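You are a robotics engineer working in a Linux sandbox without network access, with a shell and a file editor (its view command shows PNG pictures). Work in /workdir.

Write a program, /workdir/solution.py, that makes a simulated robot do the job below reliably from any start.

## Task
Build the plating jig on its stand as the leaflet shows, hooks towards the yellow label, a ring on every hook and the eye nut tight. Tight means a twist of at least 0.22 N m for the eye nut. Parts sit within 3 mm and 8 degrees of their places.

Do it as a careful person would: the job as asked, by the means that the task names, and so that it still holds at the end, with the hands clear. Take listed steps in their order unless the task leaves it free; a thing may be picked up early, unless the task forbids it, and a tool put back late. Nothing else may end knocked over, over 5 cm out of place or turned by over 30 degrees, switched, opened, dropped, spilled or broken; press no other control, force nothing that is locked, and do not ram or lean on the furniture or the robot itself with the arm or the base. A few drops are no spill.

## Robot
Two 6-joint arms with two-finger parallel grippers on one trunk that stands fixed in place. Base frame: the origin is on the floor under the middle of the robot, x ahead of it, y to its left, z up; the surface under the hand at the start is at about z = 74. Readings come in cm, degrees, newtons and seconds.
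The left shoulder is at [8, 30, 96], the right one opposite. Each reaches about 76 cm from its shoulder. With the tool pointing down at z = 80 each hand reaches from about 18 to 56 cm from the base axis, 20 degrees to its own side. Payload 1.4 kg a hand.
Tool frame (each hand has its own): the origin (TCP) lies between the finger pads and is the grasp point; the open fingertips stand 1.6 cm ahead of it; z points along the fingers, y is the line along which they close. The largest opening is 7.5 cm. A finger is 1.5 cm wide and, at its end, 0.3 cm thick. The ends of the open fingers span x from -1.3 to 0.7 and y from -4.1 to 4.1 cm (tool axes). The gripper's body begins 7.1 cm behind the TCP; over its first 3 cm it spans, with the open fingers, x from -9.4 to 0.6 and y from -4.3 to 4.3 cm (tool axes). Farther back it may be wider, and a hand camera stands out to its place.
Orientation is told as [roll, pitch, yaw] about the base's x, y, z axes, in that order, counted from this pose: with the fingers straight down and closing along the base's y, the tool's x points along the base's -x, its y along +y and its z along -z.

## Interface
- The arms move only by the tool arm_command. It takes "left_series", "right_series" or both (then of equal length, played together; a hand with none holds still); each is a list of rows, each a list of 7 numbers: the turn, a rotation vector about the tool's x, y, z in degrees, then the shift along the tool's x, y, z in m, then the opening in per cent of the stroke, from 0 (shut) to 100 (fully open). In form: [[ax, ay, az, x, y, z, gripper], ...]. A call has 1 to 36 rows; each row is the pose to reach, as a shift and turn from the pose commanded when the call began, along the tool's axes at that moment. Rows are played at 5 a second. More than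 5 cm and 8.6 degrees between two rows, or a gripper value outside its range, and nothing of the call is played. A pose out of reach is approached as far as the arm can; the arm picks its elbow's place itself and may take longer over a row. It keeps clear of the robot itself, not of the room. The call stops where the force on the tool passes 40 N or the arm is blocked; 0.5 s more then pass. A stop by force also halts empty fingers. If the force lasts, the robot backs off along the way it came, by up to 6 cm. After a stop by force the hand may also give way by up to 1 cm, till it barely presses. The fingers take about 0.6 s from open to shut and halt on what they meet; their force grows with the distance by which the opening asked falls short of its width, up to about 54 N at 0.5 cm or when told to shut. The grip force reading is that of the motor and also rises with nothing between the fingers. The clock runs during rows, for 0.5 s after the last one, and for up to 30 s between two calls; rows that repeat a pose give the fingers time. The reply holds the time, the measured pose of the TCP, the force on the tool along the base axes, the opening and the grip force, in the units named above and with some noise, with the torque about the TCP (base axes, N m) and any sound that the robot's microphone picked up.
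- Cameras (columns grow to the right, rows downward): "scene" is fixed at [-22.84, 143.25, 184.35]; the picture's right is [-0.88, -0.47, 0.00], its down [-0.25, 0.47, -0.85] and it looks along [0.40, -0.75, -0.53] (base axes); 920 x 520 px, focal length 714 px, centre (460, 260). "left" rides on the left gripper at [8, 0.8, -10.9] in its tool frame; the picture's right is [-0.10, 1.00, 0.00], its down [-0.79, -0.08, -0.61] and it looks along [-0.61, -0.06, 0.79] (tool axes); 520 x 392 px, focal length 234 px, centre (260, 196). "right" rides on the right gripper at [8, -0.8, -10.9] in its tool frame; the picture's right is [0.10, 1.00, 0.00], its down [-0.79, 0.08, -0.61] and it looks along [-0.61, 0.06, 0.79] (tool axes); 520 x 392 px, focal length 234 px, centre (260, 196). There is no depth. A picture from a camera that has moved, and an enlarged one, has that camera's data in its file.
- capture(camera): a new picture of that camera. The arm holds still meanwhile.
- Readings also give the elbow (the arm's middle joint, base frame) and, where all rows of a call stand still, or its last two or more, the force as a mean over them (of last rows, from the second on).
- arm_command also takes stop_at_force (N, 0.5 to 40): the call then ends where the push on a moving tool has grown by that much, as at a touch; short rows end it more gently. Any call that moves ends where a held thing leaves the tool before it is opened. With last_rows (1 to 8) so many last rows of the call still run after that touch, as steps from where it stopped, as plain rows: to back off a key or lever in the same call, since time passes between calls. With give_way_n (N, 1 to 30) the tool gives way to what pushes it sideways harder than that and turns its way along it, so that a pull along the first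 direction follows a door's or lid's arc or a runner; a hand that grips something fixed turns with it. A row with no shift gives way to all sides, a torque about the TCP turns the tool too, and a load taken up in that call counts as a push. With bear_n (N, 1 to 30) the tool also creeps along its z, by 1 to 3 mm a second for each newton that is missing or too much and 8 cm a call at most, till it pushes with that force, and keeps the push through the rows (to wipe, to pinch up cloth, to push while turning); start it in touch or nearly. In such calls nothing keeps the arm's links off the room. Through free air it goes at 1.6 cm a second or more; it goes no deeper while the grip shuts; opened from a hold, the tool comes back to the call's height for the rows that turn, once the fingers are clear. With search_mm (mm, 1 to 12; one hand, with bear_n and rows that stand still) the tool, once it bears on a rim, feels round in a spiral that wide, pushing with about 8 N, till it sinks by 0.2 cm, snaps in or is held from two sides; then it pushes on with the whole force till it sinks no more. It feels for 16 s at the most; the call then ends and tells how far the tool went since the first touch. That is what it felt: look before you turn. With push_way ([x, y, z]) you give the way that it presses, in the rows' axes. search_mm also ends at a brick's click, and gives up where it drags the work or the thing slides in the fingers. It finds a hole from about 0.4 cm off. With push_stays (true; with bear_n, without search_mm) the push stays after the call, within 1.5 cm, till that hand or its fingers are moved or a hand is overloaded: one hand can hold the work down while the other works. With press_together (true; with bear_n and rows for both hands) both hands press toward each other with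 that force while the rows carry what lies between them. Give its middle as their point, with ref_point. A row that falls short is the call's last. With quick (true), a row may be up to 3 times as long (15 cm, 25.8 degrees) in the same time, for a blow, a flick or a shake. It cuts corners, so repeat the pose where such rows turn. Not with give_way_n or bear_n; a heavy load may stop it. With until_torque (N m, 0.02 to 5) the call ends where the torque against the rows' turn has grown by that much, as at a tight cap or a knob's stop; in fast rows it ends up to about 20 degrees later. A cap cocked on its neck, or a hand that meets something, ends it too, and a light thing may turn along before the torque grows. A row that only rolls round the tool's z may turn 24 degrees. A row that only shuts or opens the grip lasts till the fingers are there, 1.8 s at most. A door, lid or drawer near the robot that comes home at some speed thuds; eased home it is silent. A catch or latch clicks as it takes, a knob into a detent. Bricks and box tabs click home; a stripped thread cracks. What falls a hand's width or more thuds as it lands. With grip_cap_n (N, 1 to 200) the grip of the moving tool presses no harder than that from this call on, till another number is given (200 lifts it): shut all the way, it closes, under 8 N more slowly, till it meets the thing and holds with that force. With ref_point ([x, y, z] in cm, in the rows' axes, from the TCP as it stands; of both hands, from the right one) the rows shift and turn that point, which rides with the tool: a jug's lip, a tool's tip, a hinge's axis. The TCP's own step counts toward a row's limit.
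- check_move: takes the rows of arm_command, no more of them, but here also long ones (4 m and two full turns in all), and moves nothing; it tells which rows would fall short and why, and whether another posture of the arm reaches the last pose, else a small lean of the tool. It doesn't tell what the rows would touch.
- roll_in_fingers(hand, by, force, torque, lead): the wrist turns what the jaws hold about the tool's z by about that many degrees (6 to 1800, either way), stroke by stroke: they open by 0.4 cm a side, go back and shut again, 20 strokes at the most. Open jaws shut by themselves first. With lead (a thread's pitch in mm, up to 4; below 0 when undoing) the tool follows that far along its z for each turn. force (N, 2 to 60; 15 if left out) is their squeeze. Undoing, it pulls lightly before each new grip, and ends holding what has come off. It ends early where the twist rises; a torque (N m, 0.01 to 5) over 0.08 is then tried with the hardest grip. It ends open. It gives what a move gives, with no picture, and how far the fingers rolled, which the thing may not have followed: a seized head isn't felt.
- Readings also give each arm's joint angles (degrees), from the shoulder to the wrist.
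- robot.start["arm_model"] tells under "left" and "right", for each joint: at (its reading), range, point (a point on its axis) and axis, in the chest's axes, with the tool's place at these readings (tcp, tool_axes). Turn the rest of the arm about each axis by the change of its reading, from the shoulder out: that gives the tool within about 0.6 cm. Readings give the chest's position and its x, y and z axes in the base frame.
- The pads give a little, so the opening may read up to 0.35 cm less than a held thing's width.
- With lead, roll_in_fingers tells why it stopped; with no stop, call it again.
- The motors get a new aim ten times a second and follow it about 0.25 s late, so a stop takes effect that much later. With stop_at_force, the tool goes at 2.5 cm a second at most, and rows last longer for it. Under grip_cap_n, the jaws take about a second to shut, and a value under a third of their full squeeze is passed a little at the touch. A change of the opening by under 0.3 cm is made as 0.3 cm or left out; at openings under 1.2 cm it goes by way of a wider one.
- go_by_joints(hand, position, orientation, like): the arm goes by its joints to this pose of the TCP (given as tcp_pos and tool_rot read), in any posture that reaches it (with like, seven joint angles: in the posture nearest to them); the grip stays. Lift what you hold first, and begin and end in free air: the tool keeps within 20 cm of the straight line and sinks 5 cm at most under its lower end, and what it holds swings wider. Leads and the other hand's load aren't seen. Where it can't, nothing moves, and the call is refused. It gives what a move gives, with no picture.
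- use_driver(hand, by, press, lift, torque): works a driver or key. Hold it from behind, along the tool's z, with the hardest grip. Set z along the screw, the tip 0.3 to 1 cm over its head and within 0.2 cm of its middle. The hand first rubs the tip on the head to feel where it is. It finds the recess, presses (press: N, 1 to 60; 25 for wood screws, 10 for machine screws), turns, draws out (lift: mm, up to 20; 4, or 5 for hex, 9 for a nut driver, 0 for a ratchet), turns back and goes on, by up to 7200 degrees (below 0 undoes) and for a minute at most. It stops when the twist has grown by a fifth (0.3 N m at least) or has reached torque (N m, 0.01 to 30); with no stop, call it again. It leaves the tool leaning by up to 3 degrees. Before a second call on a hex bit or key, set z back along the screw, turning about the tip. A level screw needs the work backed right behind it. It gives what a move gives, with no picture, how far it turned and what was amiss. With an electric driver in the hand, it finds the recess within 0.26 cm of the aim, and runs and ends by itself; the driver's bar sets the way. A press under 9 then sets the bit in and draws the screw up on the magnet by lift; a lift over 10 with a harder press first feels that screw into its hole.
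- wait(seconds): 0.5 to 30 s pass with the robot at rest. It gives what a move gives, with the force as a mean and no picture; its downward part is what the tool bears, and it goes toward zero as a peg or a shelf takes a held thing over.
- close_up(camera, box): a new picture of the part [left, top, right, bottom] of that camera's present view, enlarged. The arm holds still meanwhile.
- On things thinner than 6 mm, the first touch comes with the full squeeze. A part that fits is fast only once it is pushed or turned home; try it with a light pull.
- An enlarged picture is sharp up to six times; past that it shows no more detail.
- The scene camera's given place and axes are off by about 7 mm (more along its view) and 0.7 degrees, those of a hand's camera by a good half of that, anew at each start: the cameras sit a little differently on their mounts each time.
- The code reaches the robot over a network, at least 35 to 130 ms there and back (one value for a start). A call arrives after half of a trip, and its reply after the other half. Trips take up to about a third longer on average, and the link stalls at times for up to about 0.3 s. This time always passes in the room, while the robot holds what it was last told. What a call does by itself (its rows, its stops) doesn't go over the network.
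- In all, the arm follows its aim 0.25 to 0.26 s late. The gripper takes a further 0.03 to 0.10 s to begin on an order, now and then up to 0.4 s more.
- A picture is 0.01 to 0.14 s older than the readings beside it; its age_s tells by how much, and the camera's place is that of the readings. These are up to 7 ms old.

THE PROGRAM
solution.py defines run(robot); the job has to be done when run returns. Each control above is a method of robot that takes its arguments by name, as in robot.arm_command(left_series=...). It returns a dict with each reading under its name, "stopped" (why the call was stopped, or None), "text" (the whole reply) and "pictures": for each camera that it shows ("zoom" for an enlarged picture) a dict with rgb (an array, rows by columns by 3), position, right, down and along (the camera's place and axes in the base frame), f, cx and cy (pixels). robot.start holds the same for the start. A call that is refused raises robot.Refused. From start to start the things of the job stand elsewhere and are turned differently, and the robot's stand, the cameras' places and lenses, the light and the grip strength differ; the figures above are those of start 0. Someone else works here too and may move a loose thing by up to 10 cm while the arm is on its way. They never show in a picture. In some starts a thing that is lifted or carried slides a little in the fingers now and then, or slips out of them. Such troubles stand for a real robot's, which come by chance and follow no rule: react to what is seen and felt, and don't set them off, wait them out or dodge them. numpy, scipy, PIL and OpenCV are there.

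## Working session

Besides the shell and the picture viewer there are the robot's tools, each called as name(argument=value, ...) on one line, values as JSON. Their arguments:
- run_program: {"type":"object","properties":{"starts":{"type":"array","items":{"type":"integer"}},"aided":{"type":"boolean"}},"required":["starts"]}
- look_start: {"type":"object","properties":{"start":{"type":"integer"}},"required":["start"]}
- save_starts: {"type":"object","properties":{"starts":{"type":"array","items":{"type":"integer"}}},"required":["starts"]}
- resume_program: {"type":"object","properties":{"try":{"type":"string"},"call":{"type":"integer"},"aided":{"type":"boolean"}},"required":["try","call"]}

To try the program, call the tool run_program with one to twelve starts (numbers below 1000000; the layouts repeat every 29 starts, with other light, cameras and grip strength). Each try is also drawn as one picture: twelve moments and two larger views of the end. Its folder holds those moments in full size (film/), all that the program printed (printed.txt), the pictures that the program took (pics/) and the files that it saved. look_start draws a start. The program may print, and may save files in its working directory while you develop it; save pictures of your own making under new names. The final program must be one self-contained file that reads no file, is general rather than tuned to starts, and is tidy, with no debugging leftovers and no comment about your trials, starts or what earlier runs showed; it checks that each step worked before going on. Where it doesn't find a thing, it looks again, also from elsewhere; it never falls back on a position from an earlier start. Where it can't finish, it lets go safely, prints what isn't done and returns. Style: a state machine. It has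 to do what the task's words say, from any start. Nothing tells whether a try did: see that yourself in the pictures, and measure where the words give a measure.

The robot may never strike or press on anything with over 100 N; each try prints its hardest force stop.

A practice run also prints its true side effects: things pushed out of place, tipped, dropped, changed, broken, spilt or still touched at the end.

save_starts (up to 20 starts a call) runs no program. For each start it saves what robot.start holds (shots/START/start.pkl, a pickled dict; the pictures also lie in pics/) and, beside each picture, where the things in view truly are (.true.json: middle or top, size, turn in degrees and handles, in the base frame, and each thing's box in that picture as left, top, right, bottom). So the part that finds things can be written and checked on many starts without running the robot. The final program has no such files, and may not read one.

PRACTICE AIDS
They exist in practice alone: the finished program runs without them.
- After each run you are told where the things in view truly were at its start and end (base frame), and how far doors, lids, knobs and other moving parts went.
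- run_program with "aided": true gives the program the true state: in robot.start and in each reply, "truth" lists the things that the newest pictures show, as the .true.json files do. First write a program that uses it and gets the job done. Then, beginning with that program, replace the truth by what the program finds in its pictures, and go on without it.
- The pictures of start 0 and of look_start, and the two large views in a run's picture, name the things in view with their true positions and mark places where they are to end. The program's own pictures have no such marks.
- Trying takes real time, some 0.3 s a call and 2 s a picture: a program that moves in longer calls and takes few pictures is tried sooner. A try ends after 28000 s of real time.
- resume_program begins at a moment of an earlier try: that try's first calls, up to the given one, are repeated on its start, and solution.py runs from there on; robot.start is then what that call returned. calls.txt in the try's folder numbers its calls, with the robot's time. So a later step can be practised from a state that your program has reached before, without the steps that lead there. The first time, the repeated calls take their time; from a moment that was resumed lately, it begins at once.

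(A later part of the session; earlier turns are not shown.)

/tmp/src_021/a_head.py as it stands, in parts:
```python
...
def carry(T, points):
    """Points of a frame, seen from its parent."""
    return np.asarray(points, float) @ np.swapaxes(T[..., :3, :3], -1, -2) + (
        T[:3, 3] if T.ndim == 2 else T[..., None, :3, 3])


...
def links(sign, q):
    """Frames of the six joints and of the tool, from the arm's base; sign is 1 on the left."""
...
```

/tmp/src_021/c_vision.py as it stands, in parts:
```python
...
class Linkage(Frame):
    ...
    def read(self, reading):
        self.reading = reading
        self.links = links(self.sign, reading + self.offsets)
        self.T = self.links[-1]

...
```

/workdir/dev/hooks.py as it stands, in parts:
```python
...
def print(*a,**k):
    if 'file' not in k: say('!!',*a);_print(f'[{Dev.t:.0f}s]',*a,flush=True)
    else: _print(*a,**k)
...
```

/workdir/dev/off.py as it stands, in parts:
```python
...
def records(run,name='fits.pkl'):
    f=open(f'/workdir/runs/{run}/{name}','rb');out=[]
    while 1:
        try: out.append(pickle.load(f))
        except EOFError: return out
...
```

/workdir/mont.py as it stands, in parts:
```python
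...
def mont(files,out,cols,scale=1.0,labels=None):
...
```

View /workdir/runs/021_start124/film.png

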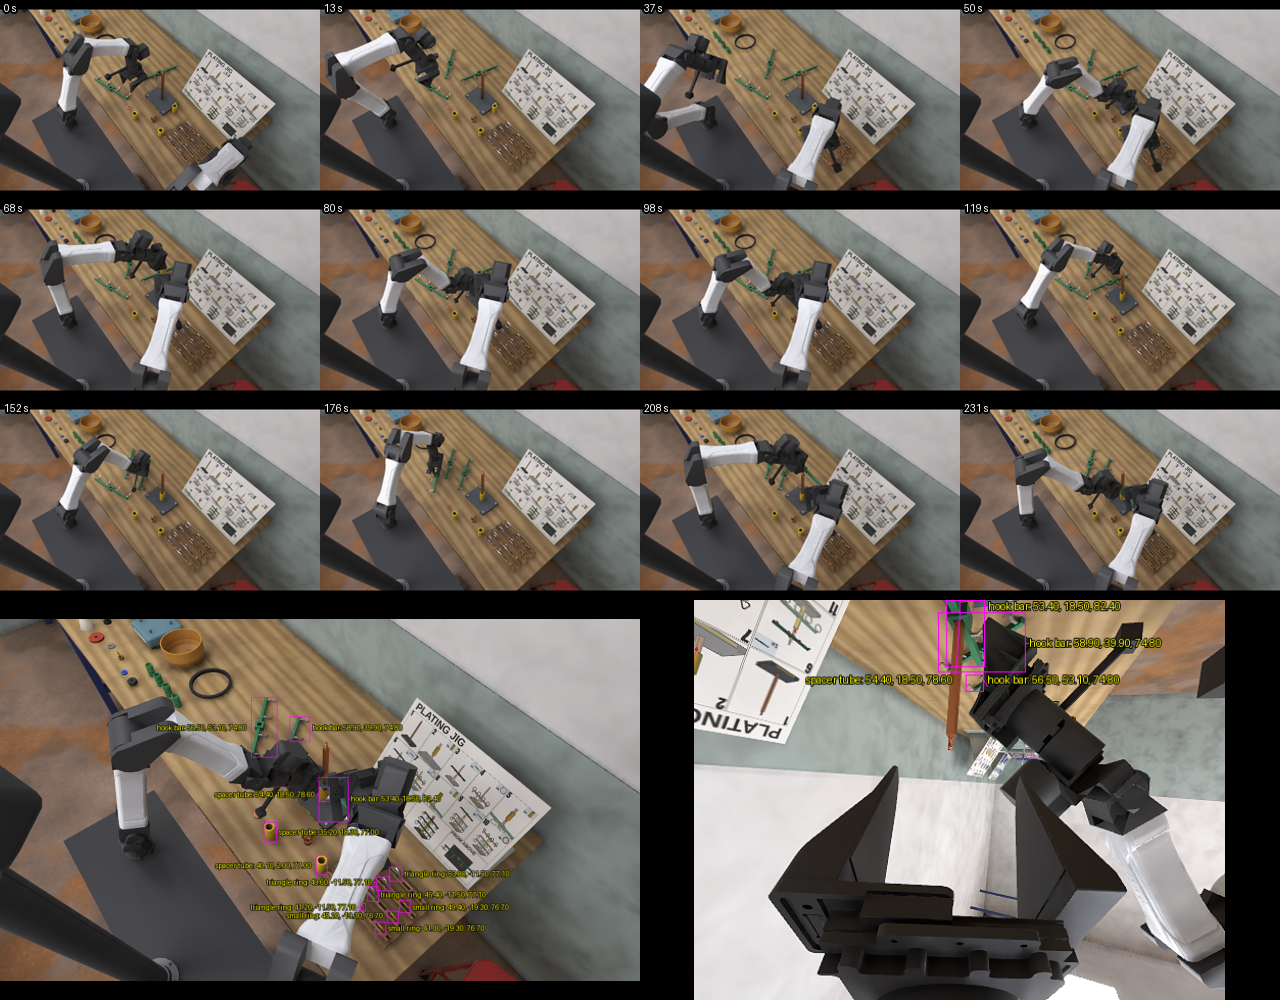

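```bash
cd /workdir; sed -n 150,215p runs/021_start119/log.txt | cut -c1-190; ls runs/021_start119/film; grep -n "!!" -B32 -A22 runs/021_start127/log.txt | cut -c1-190
```

```text
[150s c91]   mv r 9 at [48.06 -6.9  83.77] miss [ 0.17 -0.38 -0.22] 0.8 F [5.2, 1.1, -1.3] w 0.42 54.9
[150s c91] == hang cpu 11
[152s c92]   mv l 7 at [38.9   2.14 90.65] miss [-0.04  0.14  0.01] 0.3 F [3.2, -0.9, -0.6] w 4.05 0.0
[152s c93]   p38 l f453 stand ok q0.82 n210 s4 [-0.22 -0.08 -0.18  0.07  0.4   0.43]
[152s c93]   p38 l f453 bar ok q0.89 n215 s1 [ 0.01 -0.02  0.06  0.24  0.12  0.7 ]
[152s c94]   p39 l f810 bar ok q0.82 n124 s0 [ 0.07 -0.   -0.02 -0.05 -0.21 -0.11]
[152s c94]   p39 l f810 large ring ok q0.68 n144 s2 [-0.2   0.29 -0.22 -0.28 -0.36 -0.42]
[152s c95]   p40 r f1018 stand ok q0.85 n110 s15 [ 1.17  4.16 -0.8   0.5  -0.06  1.51]
[152s c95]   p40 r f1018 bar ok q0.66 n291 s13 [-0.62 -2.37  0.55 -0.26 -2.22 -1.54]
[152s c96]   p41 r f457 bar ok q0.77 n96 s15 [-0.41 -2.11  0.09  0.09  2.25 -0.26]
[152s c96]   p41 r f457 large ring ok q0.87 n23 s1 [-0.02 -0.04  0.03  0.16 -0.14 -0.17]
[156s c97]   mv r 10 at [49.87 -6.78 84.15] miss [0.11 0.05 0.14] 0.3 F [-5.8, -0.3, 0.0] w 0.42 55.3
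[159s c98]   mv r 12 at [51.81 -6.74 83.46] miss [0.02 0.02 0.07] 0.2 F [-6.5, 0.2, 0.0] w 0.42 55.1
[159s c99]   p42 l f825 bar ok q0.80 n182 s1 [-0.3  -0.32 -0.04  0.24  0.3  -0.17]
[159s c99]   p42 l f825 large ring ok q0.77 n118 s1 [ 0.23 -0.21  0.16  1.35 -0.36  0.17]
[159s c100]   p43 r f472 bar ok q0.85 n54 s4 [-0.36 -0.23  0.01  0.37  0.38  1.04]
[159s c100]   p43 r f472 large ring ok q0.78 n23 s1 [ 0.01 -0.    0.02  0.11  0.12 -0.5 ]
[159s c100] == seat cpu 13
[162s c101]   mv r 9 at [51.5  -6.94 81.42] miss [ 0.03 -0.19 -0.03] 0.4 F [-0.3, 0.0, 1.4] w 0.42 55.1
[162s c101] == release cpu 13
[164s c102]   grip (1.79, 3) 1.8 0.0
[166s c103]   mv r 8 at [ 51.83 -10.21  83.85] miss [ 0.2  -0.07  0.11] 0.3 F [0.0, 0.4, -1.9] w 1.8 0.1
[166s c103] == check_ring cpu 13
[166s c104]   p44 l f996 bar ok q0.86 n154 s0 [ 0.11 -0.   -0.07  0.11 -0.11 -0.03]
[166s c104]   p44 l f996 large ring ok q0.81 n167 s1 [ 0.24  0.01 -0.02 -0.35 -1.   -0.93]
[166s c105]   p45 r f689 bar ok q0.76 n86 s3 [-0.02 -0.62  0.17  0.02 -0.13 -0.07]
[166s c105]   p45 r f689 large ring ok q0.85 n61 s2 [-0.13  0.15  0.07 -0.2   0.4   0.07]
[166s c105] == choose cpu 14
[166s c105]   plan left large ring [ 44.99 -14.23  77.34] z [ 0.24 -0.62 -0.75] cost 0.40 w 0.49 to [52.35 19.85 80.36]
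[166s c105] == reach cpu 16
[174s c106]   mv r 22 at [ 17.72 -37.59 104.19] miss [0.03 0.02 0.09] 0.3 F [1.0, 0.8, 2.2] w 1.8 0.0
[177s c107]   mv l 10 at [43.56 -9.21 81.9 ] miss [-0.24 -0.06 -0.09] 0.3 F [-4.8, 3.8, -0.1] w 2.44 0.0
[177s c108]   p46 l f650 rack ok q0.82 n723 s2 [ 0.02  0.19  0.12 -0.28 -0.3  -0.04]
[177s c108]   p46 l f650 large ring ok q0.66 n87 s2 [-0.19  0.02  0.05 -0.05 -3.62  0.22]
[177s c108] == grasp cpu 16
[179s c109]   mv l 5 at [ 44.19 -10.57  80.12] miss [ 0.1   0.11 -0.07] 0.3 F [-0.4, -0.5, 1.6] w 2.44 0.1
[179s c110]   p47 l f591 rack ok q0.77 n603 s1 [ 0.01  0.14  0.08 -0.14 -0.21  0.01]
[179s c110]   p47 l f591 large ring ok q0.78 n86 s0 [-0.02  0.03  0.04 -0.04 -0.24 -0.12]
[181s c111]   mv l 5 at [ 44.79 -11.66  79.32] miss [ 0.29 -0.08  0.22] 0.5 F [-3.0, 3.6, 1.8] w 2.44 0.1
[183s c112]   mv l 9 at [ 44.8  -11.73  79.34] miss [ 0.31 -0.14  0.24] 0.5 F [-3.4, 4.5, 1.5] w 2.44 0.0
[186s c113]   mv l 9 at [ 44.52 -11.62  79.04] miss [ 0.02 -0.03 -0.06] 0.2 F [-2.4, 3.8, 1.0] w 2.44 0.1
[188s c114]   grip (0, 4) 0.44 54.9
[190s c115]   mv l 6 at [ 44.44 -11.61  82.07] miss [-0.06  0.05  0.01] 0.4 F [1.4, -0.7, -2.2] w 0.44 54.7
[190s c116]   p48 l f727 large ring ok q0.70 n43 s1 [ 0.2  -0.03  0.06 -0.82 -2.04  3.35]
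[190s c116] == bring cpu 17
[193s c117] STOPPED stopped in row 10 (left hand): the arm was blocked; the commanded pose is now the measured one
[193s c117]   mv l 16 at [45.45  5.01 82.68] miss [ -3.56 -17.86  -1.33] 18.9 F [-2.4, 0.2, -0.1] w 0.42 54.8
[193s c117] !! bring: the arm did not get there: stopped in row 10 (left hand): the arm was blocked; the commanded pose is now the measured one
[193s c117] == recover cpu 17
[194s c118]   grip (0,) 0.42 55.3
[194s c118] == bring cpu 17
[197s c120]   mv l 9 at [48.71 22.79 83.76] miss [-0.29 -0.07 -0.24] 0.7 F [-0.1, -0.5, 0.7] w 0.42 55.1
[197s c120] == hang cpu 17
[203s c122]   mv r 21 at [38.36 11.35 96.98] miss [-0.08  0.18  0.2 ] 0.5 F [-3.2, -6.2, -2.5] w 1.8 0.0
[203s c123]   p49 r f467 stand ok q0.65 n203 s8 [-0.59 -0.02  0.27  0.32  0.48 -1.77]
[203s c123]   p49 r f467 bar ok q0.96 n231 s2 [-0.03 -0.05  0.25 -0.28 -0.33 -0.19]
[203s c124]   p50 r f1085 bar ok q0.76 n138 s1 [-0.1  -0.02  0.11  0.14  0.13  0.09]
[203s c124]   p50 r f1085 large ring ok q0.87 n143 s1 [ 0.1  -0.11  0.14 -0.55  0.08  0.82]
[203s c125]   p51 l f856 stand ok q0.82 n102 s3 [ 0.09 -0.4   0.06 -0.34 -0.02 -0.46]
[203s c125]   p51 l f856 bar ok q0.82 n249 s7 [ 0.02  0.25 -0.19  0.2  -0.39  0.34]
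[203s c126]   p52 l f456 bar ok q0.91 n101 s1 [-0.04  0.14 -0.   -0.03  0.19  0.05]
[203s c126]   p52 l f456 large ring NO q0.57 n21 s1 [-0.02  0.11 -0.04  0.81  0.17  0.33]
[207s c127]   mv l 8 at [50.   23.47 83.97] miss [-0.02 -0.06 -0.04] 0.2 F [-4.1, -3.1, 0.5] w 0.42 54.6
[210s c128]   mv l 12 at [52.08 23.35 83.37] miss [ 0.06  0.02 -0.  ] 0.2 F [-5.1, -1.0, -0.2] w 0.42 55.4
[210s c129]   p53 r f1029 bar ok q0.82 n169 s0 [-0.03  0.    0.03 -0.1   0.14 -0.04]
[210s c129]   p53 r f1029 large ring ok q0.86 n128 s0 [ 0.11 -0.04  0.04 -0.64 -0.2   0.56]
00_0s.png
01_22s.png
02_35s.png
03_54s.png
04_68s.png
05_89s.png
06_102s.png
07_124s.png
08_140s.png
09_174s.png
10_194s.png
11_230s.png
156-[163s c97]   plan left large ring [40.32 -8.84 77.34] z [-0.01 -0.71 -0.71] cost 0.30 w 0.49 to [47.18 25.37 80.24]
157-[163s c97] == reach cpu 13
158-[171s c98]   mv l 18 at [40.48 -6.13 82.88] miss [ 0.14 -0.19  0.19] 0.7 F [-3.5, 2.7, 0.1] w 2.52 0.1
159-[171s c99]   p41 l f572 rack ok q0.72 n637 s1 [ 0.31  0.07 -0.06 -0.02 -0.09  0.05]
160-[171s c99]   p41 l f572 large ring ok q0.73 n93 s8 [-0.26  0.01  0.    0.09 -1.42 -4.65]
161-[171s c99] == grasp cpu 14
162-[173s c100]   mv l 5 at [40.13 -7.66 80.96] miss [-0.08  0.06  0.02] 0.5 F [-4.0, 2.7, -0.1] w 2.52 0.0
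163-[173s c101]   p42 l f526 rack ok q0.76 n550 s0 [-0.   -0.   -0.03  0.02 -0.01  0.03]
164-[173s c101]   p42 l f526 large ring ok q0.70 n79 s4 [-0.1   0.17 -0.4   0.24  1.76 -3.2 ]
165-[176s c102]   mv l 7 at [40.2  -8.71 79.71] miss [ 0.03  0.02 -0.03] 0.3 F [-4.1, 2.9, 0.9] w 2.52 0.0
166-[178s c103]   grip (0, 4) 0.45 59.9
167-[180s c104]   mv l 6 at [40.76 -8.73 80.12] miss [ 0.16  0.07 -2.58] 1.3 F [2.6, -4.3, -13.3] w 0.42 59.7
168-[180s c105]   p43 l f646 large ring ok q0.93 n42 s7 [ -0.46  -2.05   2.24 -25.52   7.89  -1.4 ]
169-[180s c105] == bring cpu 14
170-[190s c106]   mv l 30 at [43.98 27.47 82.55] miss [ 0.02  0.14 -0.19] 0.3 F [-4.4, -2.0, 1.3] w 0.42 59.9
171-[190s c106] == hang cpu 18
172-[196s c107]   mv r 24 at [33.83 17.43 95.31] miss [-0.11  0.22  0.15] 0.5 F [-2.7, -5.9, -0.5] w 2.06 0.0
173-[196s c108]   p44 r f467 stand ok q0.72 n216 s12 [-0.99 -0.14  0.32  0.74  0.4   0.09]
174-[196s c108]   p44 r f467 bar ok q0.92 n239 s8 [-0.01 -0.11  0.28 -0.36 -0.72 -1.2 ]
175-[196s c109]   p45 r f1006 bar ok q0.86 n145 s1 [-0.11 -0.02  0.1   0.24 -0.1   0.25]
176-[196s c109]   p45 r f1006 large ring ok q0.73 n119 s18 [-0.14  1.05 -1.41 10.42 -2.98  0.91]
177-[196s c110]   p46 l f914 stand ok q0.92 n86 s17 [ 0.49 -4.26 -1.44  0.8   0.45 -1.98]
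178-[196s c110]   p46 l f914 bar ok q0.77 n277 s12 [-0.84  3.23  0.28 -0.2   0.17  2.47]
179-[196s c111]   p47 l f412 bar ok q0.87 n82 s2 [-0.11  0.54  0.    0.03  0.4   0.05]
180-[196s c111]   p47 l f412 large ring ok q0.75 n32 s3 [-0.05 -0.35  0.79 -5.61  0.12 -1.52]
181-[201s c112]   mv l 11 at [45.45 26.19 82.68] miss [ 0.05 -0.04  0.04] 0.4 F [-4.8, -1.5, 0.3] w 0.42 60.0
182-[203s c113]   mv l 9 at [45.63 25.9  82.82] miss [-0.03 -0.07 -0.03] 0.5 F [-4.0, -1.2, 1.0] w 0.42 59.9
183-[206s c114]   mv l 11 at [46.9  25.92 82.61] miss [-0.75  0.05  0.26] 2.1 F [-6.3, 0.4, 1.8] w 0.42 60.2
184-[206s c115]   p48 r f954 bar ok q0.81 n170 s13 [ 0.04  1.04 -0.31  0.77 -0.36 -6.46]
185-[206s c115]   p48 r f954 large ring ok q0.76 n120 s11 [-0.21  0.24 -1.23  9.63  0.47  3.18]
186-[206s c116]   p49 l f455 bar ok q0.66 n106 s19 [-0.54  0.   -0.57 -0.79  2.14 -0.91]
187-[206s c116]   p49 l f455 large ring ok q0.75 n68 s10 [-0.04 -0.23  0.15 -2.56 -0.06 -3.04]
188:[206s c116] !! hang: the large ring did not go over its hook
189-[206s c116] == recover cpu 20
190-[209s c117]   mv l 4 at [46.67 25.88 82.81] miss [ 0.08 -0.    0.  ] 0.5 F [3.4, 3.4, -1.7] w 0.42 59.8
191-[211s c118]   mv l 7 at [44.4  25.83 82.94] miss [ 0.01 -0.07  0.09] 0.5 F [4.8, 0.7, -1.1] w 0.42 60.3
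192-[212s c119]   grip (0,) 0.42 60.0
193-[212s c119] == bring cpu 20
194-[217s c120]   mv r 24 at [ 18.21 -37.06 104.37] miss [ 0.03  0.09 -0.06] 0.2 F [1.7, 2.0, 2.1] w 2.06 0.2
195-[226s c122]   mv l 37 at [44.81 18.74 84.78] miss [0.11 0.   0.15] 0.3 F [0.3, 1.3, -0.7] w 0.42 59.9
196-[226s c122] == hang cpu 20
197-[231s c123]   mv r 20 at [33.97  9.15 98.39] miss [-0.02  0.24  0.15] 0.4 F [-1.6, -4.5, -1.9] w 2.06 0.0
```

View /workdir/runs/021_start119/film.png

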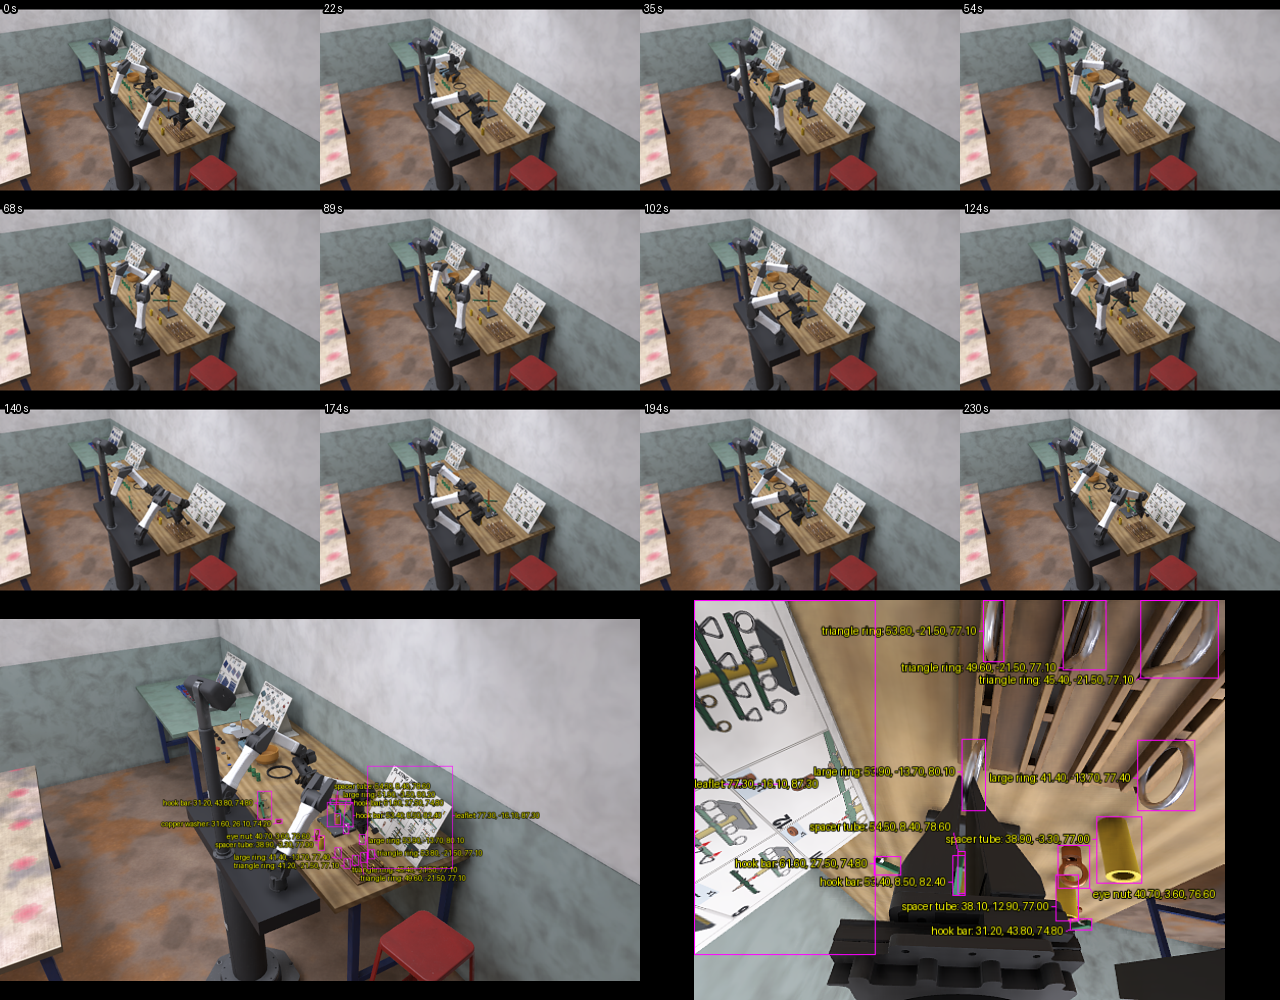

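```bash
cd /workdir; cat > /tmp/q4.py <<'EOF'
exec(open('/workdir/dev/off.py').read())
for run,call in (('021_start119',117),('021_start127',104)):
    m=[m for m in records(run,'moves.pkl') if m['call']==call][0]
    print(run,m['goals'],'\nreading',m['reading'],m['ft'],'before',m['before'])
    f=links(1,m['reading'])
    for k,T in enumerate(f): print(k,T[:3,3]+[6,30,96],T[:3,0],T[:3,2])
    print('cam',carry(f[-1],(8.8,.8,-11.9))+[6,30,96])
mont([f'/workdir/runs/021_start127/o0{n}.jpg' for n in (41,42,43,45,48,49)],'/workdir/v/a.png',3,1.0,None)
EOF
python /tmp/q4.py; sed -n 115,119p runs/021_start119/calls.txt | cut -c1-400
```

```text
021_start119 [[ 43.4   45.48  85.35   8.82  73.54 -30.77]
 [ 41.44  44.7   86.22  10.62  72.04 -32.6 ]
 [ 38.43  43.49  87.56  13.4   69.72 -35.42]
 [ 35.33  42.24  88.93  16.26  67.34 -38.31]
 [ 32.13  40.96  90.35  19.21  64.89 -41.3 ]
 [ 28.83  39.63  91.81  22.26  62.35 -44.39]
 [ 25.42  38.26  93.33  25.42  59.72 -47.58]
 [ 21.86  36.83  94.91  28.7   56.98 -50.91]
 [ 18.14  35.33  96.56  32.14  54.13 -54.39]
 [ 13.9   35.17  96.93  34.21  50.71 -59.11]
 [  9.42  35.74  96.59  35.5   47.01 -64.48]
 [  4.94  36.31  96.26  36.79  43.32 -69.85]
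 [  0.45  36.88  95.92  38.07  39.62 -75.21]
 [ -3.43  37.38  95.63  39.19  36.42 -79.86]
 [ -5.82  37.69  95.45  39.88  34.45 -82.72]
 [ -6.72  37.8   95.38  40.14  33.71 -83.8 ]] 
reading [ 24.32  36.54  94.72  26.92  58.24 -49.4 ] [-2.4, 0.2, -0.1, 0.05, 0.02, -0.06] before [ 44.37  45.88  84.92   7.92  74.29 -29.86]
0 [ 6. 30. 96.] [ 0.91 -0.41  0.  ] [0. 0. 1.]
1 [ 7.82 29.18 96.  ] [ 0.73 -0.33 -0.6 ] [ 0.54 -0.25  0.8 ]
2 [ 22.15  22.7  117.21] [ 0.69 -0.31 -0.66] [ 0.6  -0.27  0.75]
3 [ 42.54  13.49 105.56] [ 0.85 -0.38  0.37] [-0.34  0.15  0.93]
4 [45.04 12.36 98.69] [ 0.85 -0.38  0.37] [-0.07  0.61  0.79]
5 [45.04 12.36 98.69] [ 0.15 -0.78  0.61] [-0.07  0.61  0.79]
6 [45.57  5.63 82.87] [-0.15  0.78 -0.61] [ 0.07 -0.61 -0.79]
cam [44.2  19.84 86.84]
021_start127 [[ 40.44  47.27  85.77  18.46  53.78 -48.31]
 [ 40.43  46.65  85.48  19.37  53.78 -48.32]
 [ 40.41  45.76  84.99  20.77  53.77 -48.34]
 [ 40.4   45.01  84.51  22.    53.76 -48.36]
 [ 40.39  44.57  84.2   22.76  53.76 -48.37]
 [ 40.39  44.4   84.08  23.05  53.76 -48.37]] 
reading [ 40.83  47.16  85.03  19.57  55.13 -47.84] [2.6, -4.3, -13.3, -0.28, -0.13, 0.58] before [ 40.45  47.57  85.91  18.    53.79 -48.3 ]
0 [ 6. 30. 96.] [ 0.76 -0.65  0.  ] [0. 0. 1.]
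1 [ 7.51 28.69 96.  ] [ 0.51 -0.44 -0.73] [ 0.55 -0.48  0.68]
2 [ 22.16  16.04 113.95] [ 0.56 -0.48 -0.67] [ 0.51 -0.44  0.74]
3 [ 38.94   1.53 101.94] [ 0.67 -0.58  0.47] [-0.36  0.31  0.88]
4 [41.59 -0.76 95.42] [ 0.67 -0.58  0.47] [0.08 0.69 0.72]
5 [41.59 -0.76 95.42] [-0.1  -0.72  0.69] [0.08 0.69 0.72]
6 [40.71 -9.02 80.36] [ 0.1   0.72 -0.69] [-0.08 -0.69 -0.72]
cam [43.35  5.34 82.89]
115 189.9 s arm_command
116 189.9 s close_up
117 193.0 s arm_command
118 193.9 s arm_command
119 194.8 s go_by_joints
```

View /workdir/v/a.png

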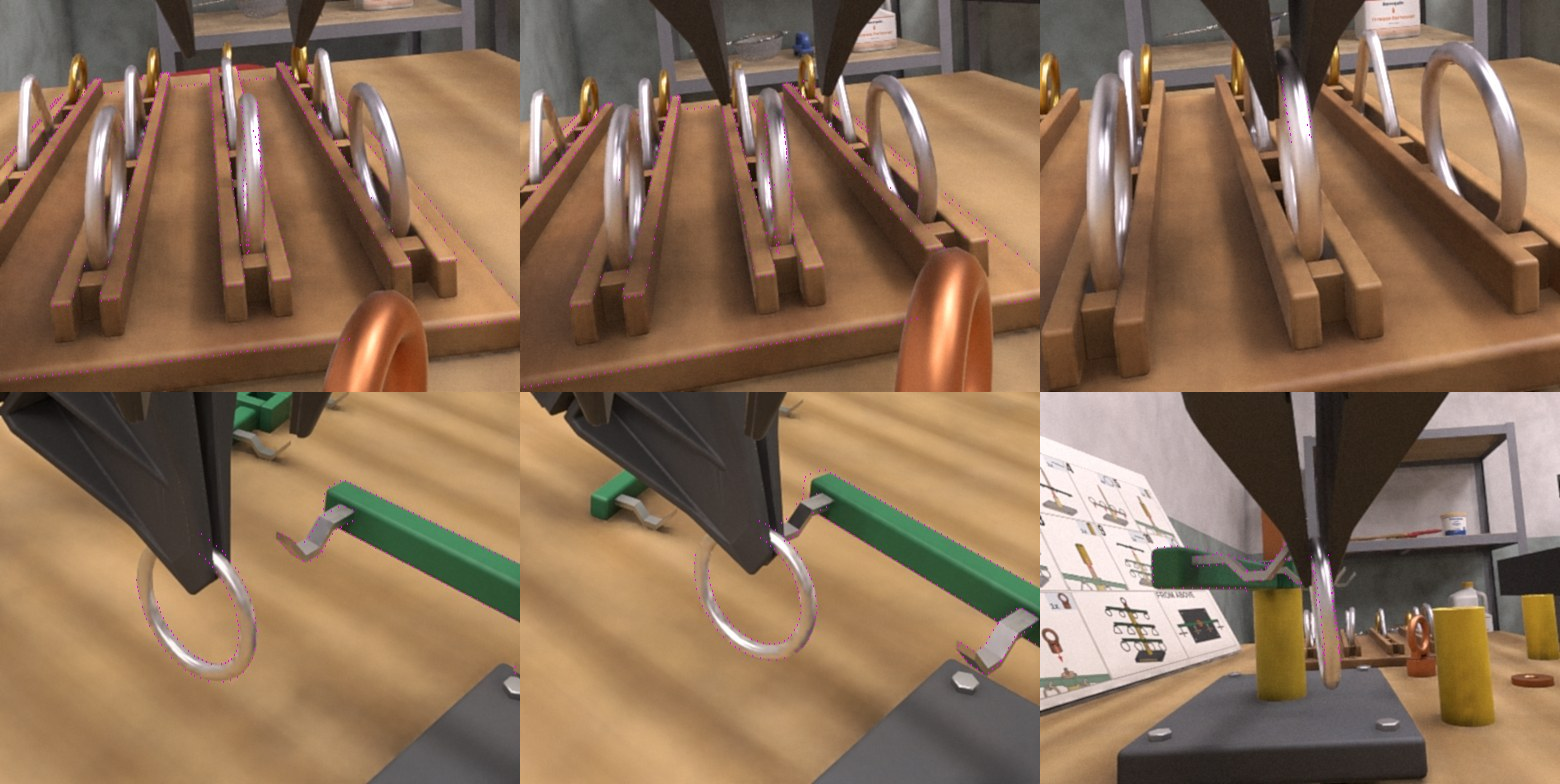

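```bash
cd /workdir; ls; wc -l src/*; cat mk.sh; cat dev/x6.py; cat dev/x7.py; cat dev/hooks.py
```

```text
dev
log.txt
mk.sh
mont.py
pics
runs
shots
solution.py
src
src_v019
start0
v
   178 src/a_head.py
   217 src/b_shapes.py
   468 src/c_vision.py
   241 src/d_hand.py
   503 src/e_bench.py
   370 src/f_plan.py
   603 src/g_job.py
  2580 total
#!/bin/bash
cd /workdir; cat src/*.py "$@" > solution.py; python -c "import ast;ast.parse(open('solution.py').read())"
def run(robot):
    Dev.keep=1;Dev.limit=1700
    Dev.stop=lambda b: Dev.t<150 and b.bench.missing() and not any(x.thing for x in b.berths)
    go(robot)
def run(robot):
    Dev.keep=1;Dev.limit=230
    Dev.stop=lambda b: Dev.t<150 and b.bench.missing() and not any(x.thing for x in b.berths)
    go(robot)


# ================= practice hooks =================
import pickle, time, os, sys, traceback, types
np.set_printoptions(precision=2, suppress=True, linewidth=200)
class OutOfTime(BaseException): pass
import signal
def _alarm(*a): raise OutOfTime()
try: signal.signal(signal.SIGVTALRM,_alarm);signal.setitimer(signal.ITIMER_VIRTUAL,900)
except Exception: pass
class Dev: limit=1500; n=0; calls=0; t=0; pend=None; verbose=True; log=None; stop=None
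def six(T): return step_of(T)*[1,1,1,57.296,57.296,57.296]
def say(*a):
    if Dev.log is None: Dev.log=open('log.txt','w')
    print(f'[{Dev.t:.0f}s c{Dev.calls}]',*a,flush=True,file=Dev.log)
_print=print
def print(*a,**k):
    if 'file' not in k: say('!!',*a);_print(f'[{Dev.t:.0f}s]',*a,flush=True)
    else: _print(*a,**k)
class Spy:
    def __init__(s,robot): s.r=robot;s.start=robot.start;s.Refused=robot.Refused
    def __getstate__(s): return {}
    def __getattr__(s,name):
        if name.startswith('__') or name=='r': raise AttributeError(name)
        f=getattr(s.r,name)
        def call(**kw):
            if Dev.t>Dev.limit or Dev.calls>Dev.limit*1.2 or time.process_time()>900: raise OutOfTime()
            r=f(**kw);Dev.calls+=1;Dev.t=r.get('time',Dev.t)
            if r.get('stopped'): say('STOPPED',r['stopped'])
            for line in r.get('text','').split('\n'):
                if any(w in line.lower() for w in('sound','heard','microphone','out of reach')): say('  >>',line)
            return r
        return call
def flush_picture():
    if Dev.pend is None: return
    view,name,marks=Dev.pend;Dev.pend=None
    im=np.ascontiguousarray(view.rgb[:,:,::-1].astype(np.uint8))
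    for px,col in marks:
        for p in px: cv2.rectangle(im,(int(p[0]),int(p[1])),(int(p[0]),int(p[1])+1),col,-1)
    cv2.imwrite(name,np.ascontiguousarray(im[::-1,::-1]),[1,88])
_picture=Hand.picture
def picture(self,box=None):
    flush_picture();v=_picture(self,box);Dev.n+=1;v.n=Dev.n;v.side=self.side;v.call=Dev.calls;Dev.pend=(v,f'o{Dev.n:03d}.jpg',[]);return v
Hand.picture=picture
_fit=Bench.fit
def fit(self,view,thing,*a,**k):
    if self.surveyed and getattr(Dev,'keep',0):
        view.refresh();T=thing.world()
        pickle.dump(dict(call=view.call,n=view.n,kind=thing.kind,camera=view.camera,cast=view.cast,T=T,prior=self.belief.relative(thing,view.frame,T[:3,3])[1],slack=thing.slack,
            things=[(t.kind,t.world()) for t in self.things if t is not thing and not t.lost],hands=[(h.width,h.frames(h.joints)) for h in self.hands],held=any(h.load is thing for h in self.hands)),open('fits.pkl','ab'))
    r=_fit(self,view,thing,*a,**k);f=thing.last_fit
    if r is not None:
        if Dev.pend and Dev.pend[0] is view:
            view.refresh();Dev.pend[2].append((view.project(outline(view,thing.shape,thing.world(),self.hiders(thing),7)[0]),(255,0,255) if r else (0,0,255)))
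    if Dev.verbose and (self.surveyed or (thing.kind not in RING_KINDS and r is not None)): say(f'  p{view.n} {view.side[0]} f{view.focal:.0f} {thing.kind} {"ok" if r else "NO"} q{f.quality:.2f} n{f.count} s{f.surprise:.0f}',f.step*[1,1,1,57.3,57.3,57.3])
    return r
Bench.fit=fit
_steer=Hand.steer
def steer(self,goals,free=True,**o):
    before=self.joints.copy();r=_steer(self,goals,free,**o);T=self.frames(goals[-1])[-1]
    pickle.dump(dict(side=self.side,call=Dev.calls,state=getattr(Dev,'state',''),ran=r,free=free,goals=np.array(goals),before=before,aim=self.aim.copy(),reading=self.reading.copy(),joints=self.joints.copy(),heading=self.heading.copy(),lag=self.lag.copy(),
        load=self.load and (self.load.kind,self.load.T),ft=self.reply[self.side+'_ft_force']+self.reply[self.side+'_wrist_torque']),open('moves.pkl','ab'))
    say(f'  mv {self.side[0]} {len(goals)} at',self.pose()[:3,3],'miss',self.miss(T),f'{apart(self.pose(),T)[1]:.1f} F',self.reply[self.side+'_ft_force'],'w',self.width,self.reply[self.side+'_grasp_force']);return r
Hand.steer=steer
_grip=Hand.grip
def grip(self,*a,**k):
    r=_grip(self,*a,**k);say('  grip',a,r,self.reply[self.side+'_grasp_force']);return r
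Hand.grip=grip
def report(bench):
    for t in bench.things:
        if t.kind not in RING_KINDS: say(t.kind,six(t.world()),'LOST'*t.lost)
    for h in bench.hands: say(h.side,h.linkage.offsets,six(h.base.T),'lag',h.lag.T.ravel(),'cast',h.cast)
def checkpoint(b,name):
    m=types.ModuleType(__name__);m.__dict__.update(globals());old=sys.modules.get(__name__);sys.modules[__name__]=m
    for h in b.bench.hands: h.reply={k:v for k,v in h.reply.items() if k!='pictures'}
    pickle.dump((b,Dev.calls,Dev.n),open(name,'wb'))
    if old is not None: sys.modules[__name__]=old
class Unp(pickle.Unpickler):
    def find_class(s,mod,name): return globals()[name] if name in globals() and not mod.startswith(('numpy','scipy','builtins','collections')) else super().find_class(mod,name)
def restore(name,robot):
    b,Dev.calls,Dev.n=Unp(open(name,'rb')).load()
    for h in b.bench.hands: h.robot=robot
    for t in b.bench.things: t.shape=SHAPES[t.kind]
    return b
def traced(name):
    f=getattr(Builder,name)
    def g(self):
        say(f'== {name}',f'cpu {time.process_time():.0f}');Dev.state=name
        if name in('choose',):
            checkpoint(self,f'ck{Dev.calls:04d}.pkl')
            if not getattr(Dev,'rep',0): Dev.rep=1;report(self.bench)
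            if getattr(Dev,'only',None): self.berths=[b for k,b in enumerate(self.berths) if k in Dev.only];Dev.only=None
            if Dev.stop and Dev.stop(self): return None
        try: r=f(self)
        except Trouble: raise
        except Exception: print('BUG',traceback.format_exc());raise
        if r is not None and r.__name__=='reach':
            p=self.plan;say('  plan',p.hand.side,p.thing.kind,p.thing.world()[:3,3],'z',(p.thing.world()@p.grasp)[:3,2],'cost %.2f'%p.hold.cost,'w',p.hold.width,'to',(p.berth.base()@p.berth.rest)[:3,3])
        return r
    g.__name__=name;setattr(Builder,name,g)
for _n in 'survey search choose give_up reach grasp pull offer part_hands bring thread slide hang straighten seat set_down put_aside release check check_ring face_nut wind tighten inspect recover finish'.split():
    if hasattr(Builder,_n): traced(_n)
def go(robot,ck=None,state='survey'):
    try:
        robot=Spy(robot);b=Builder(robot) if ck is None else restore(ck,robot)
        if state!='survey': b.survey=getattr(b,state)
        b.run()
        report(b.bench)
    except OutOfTime: _print('OUT OF TIME')
    finally: flush_picture()
```

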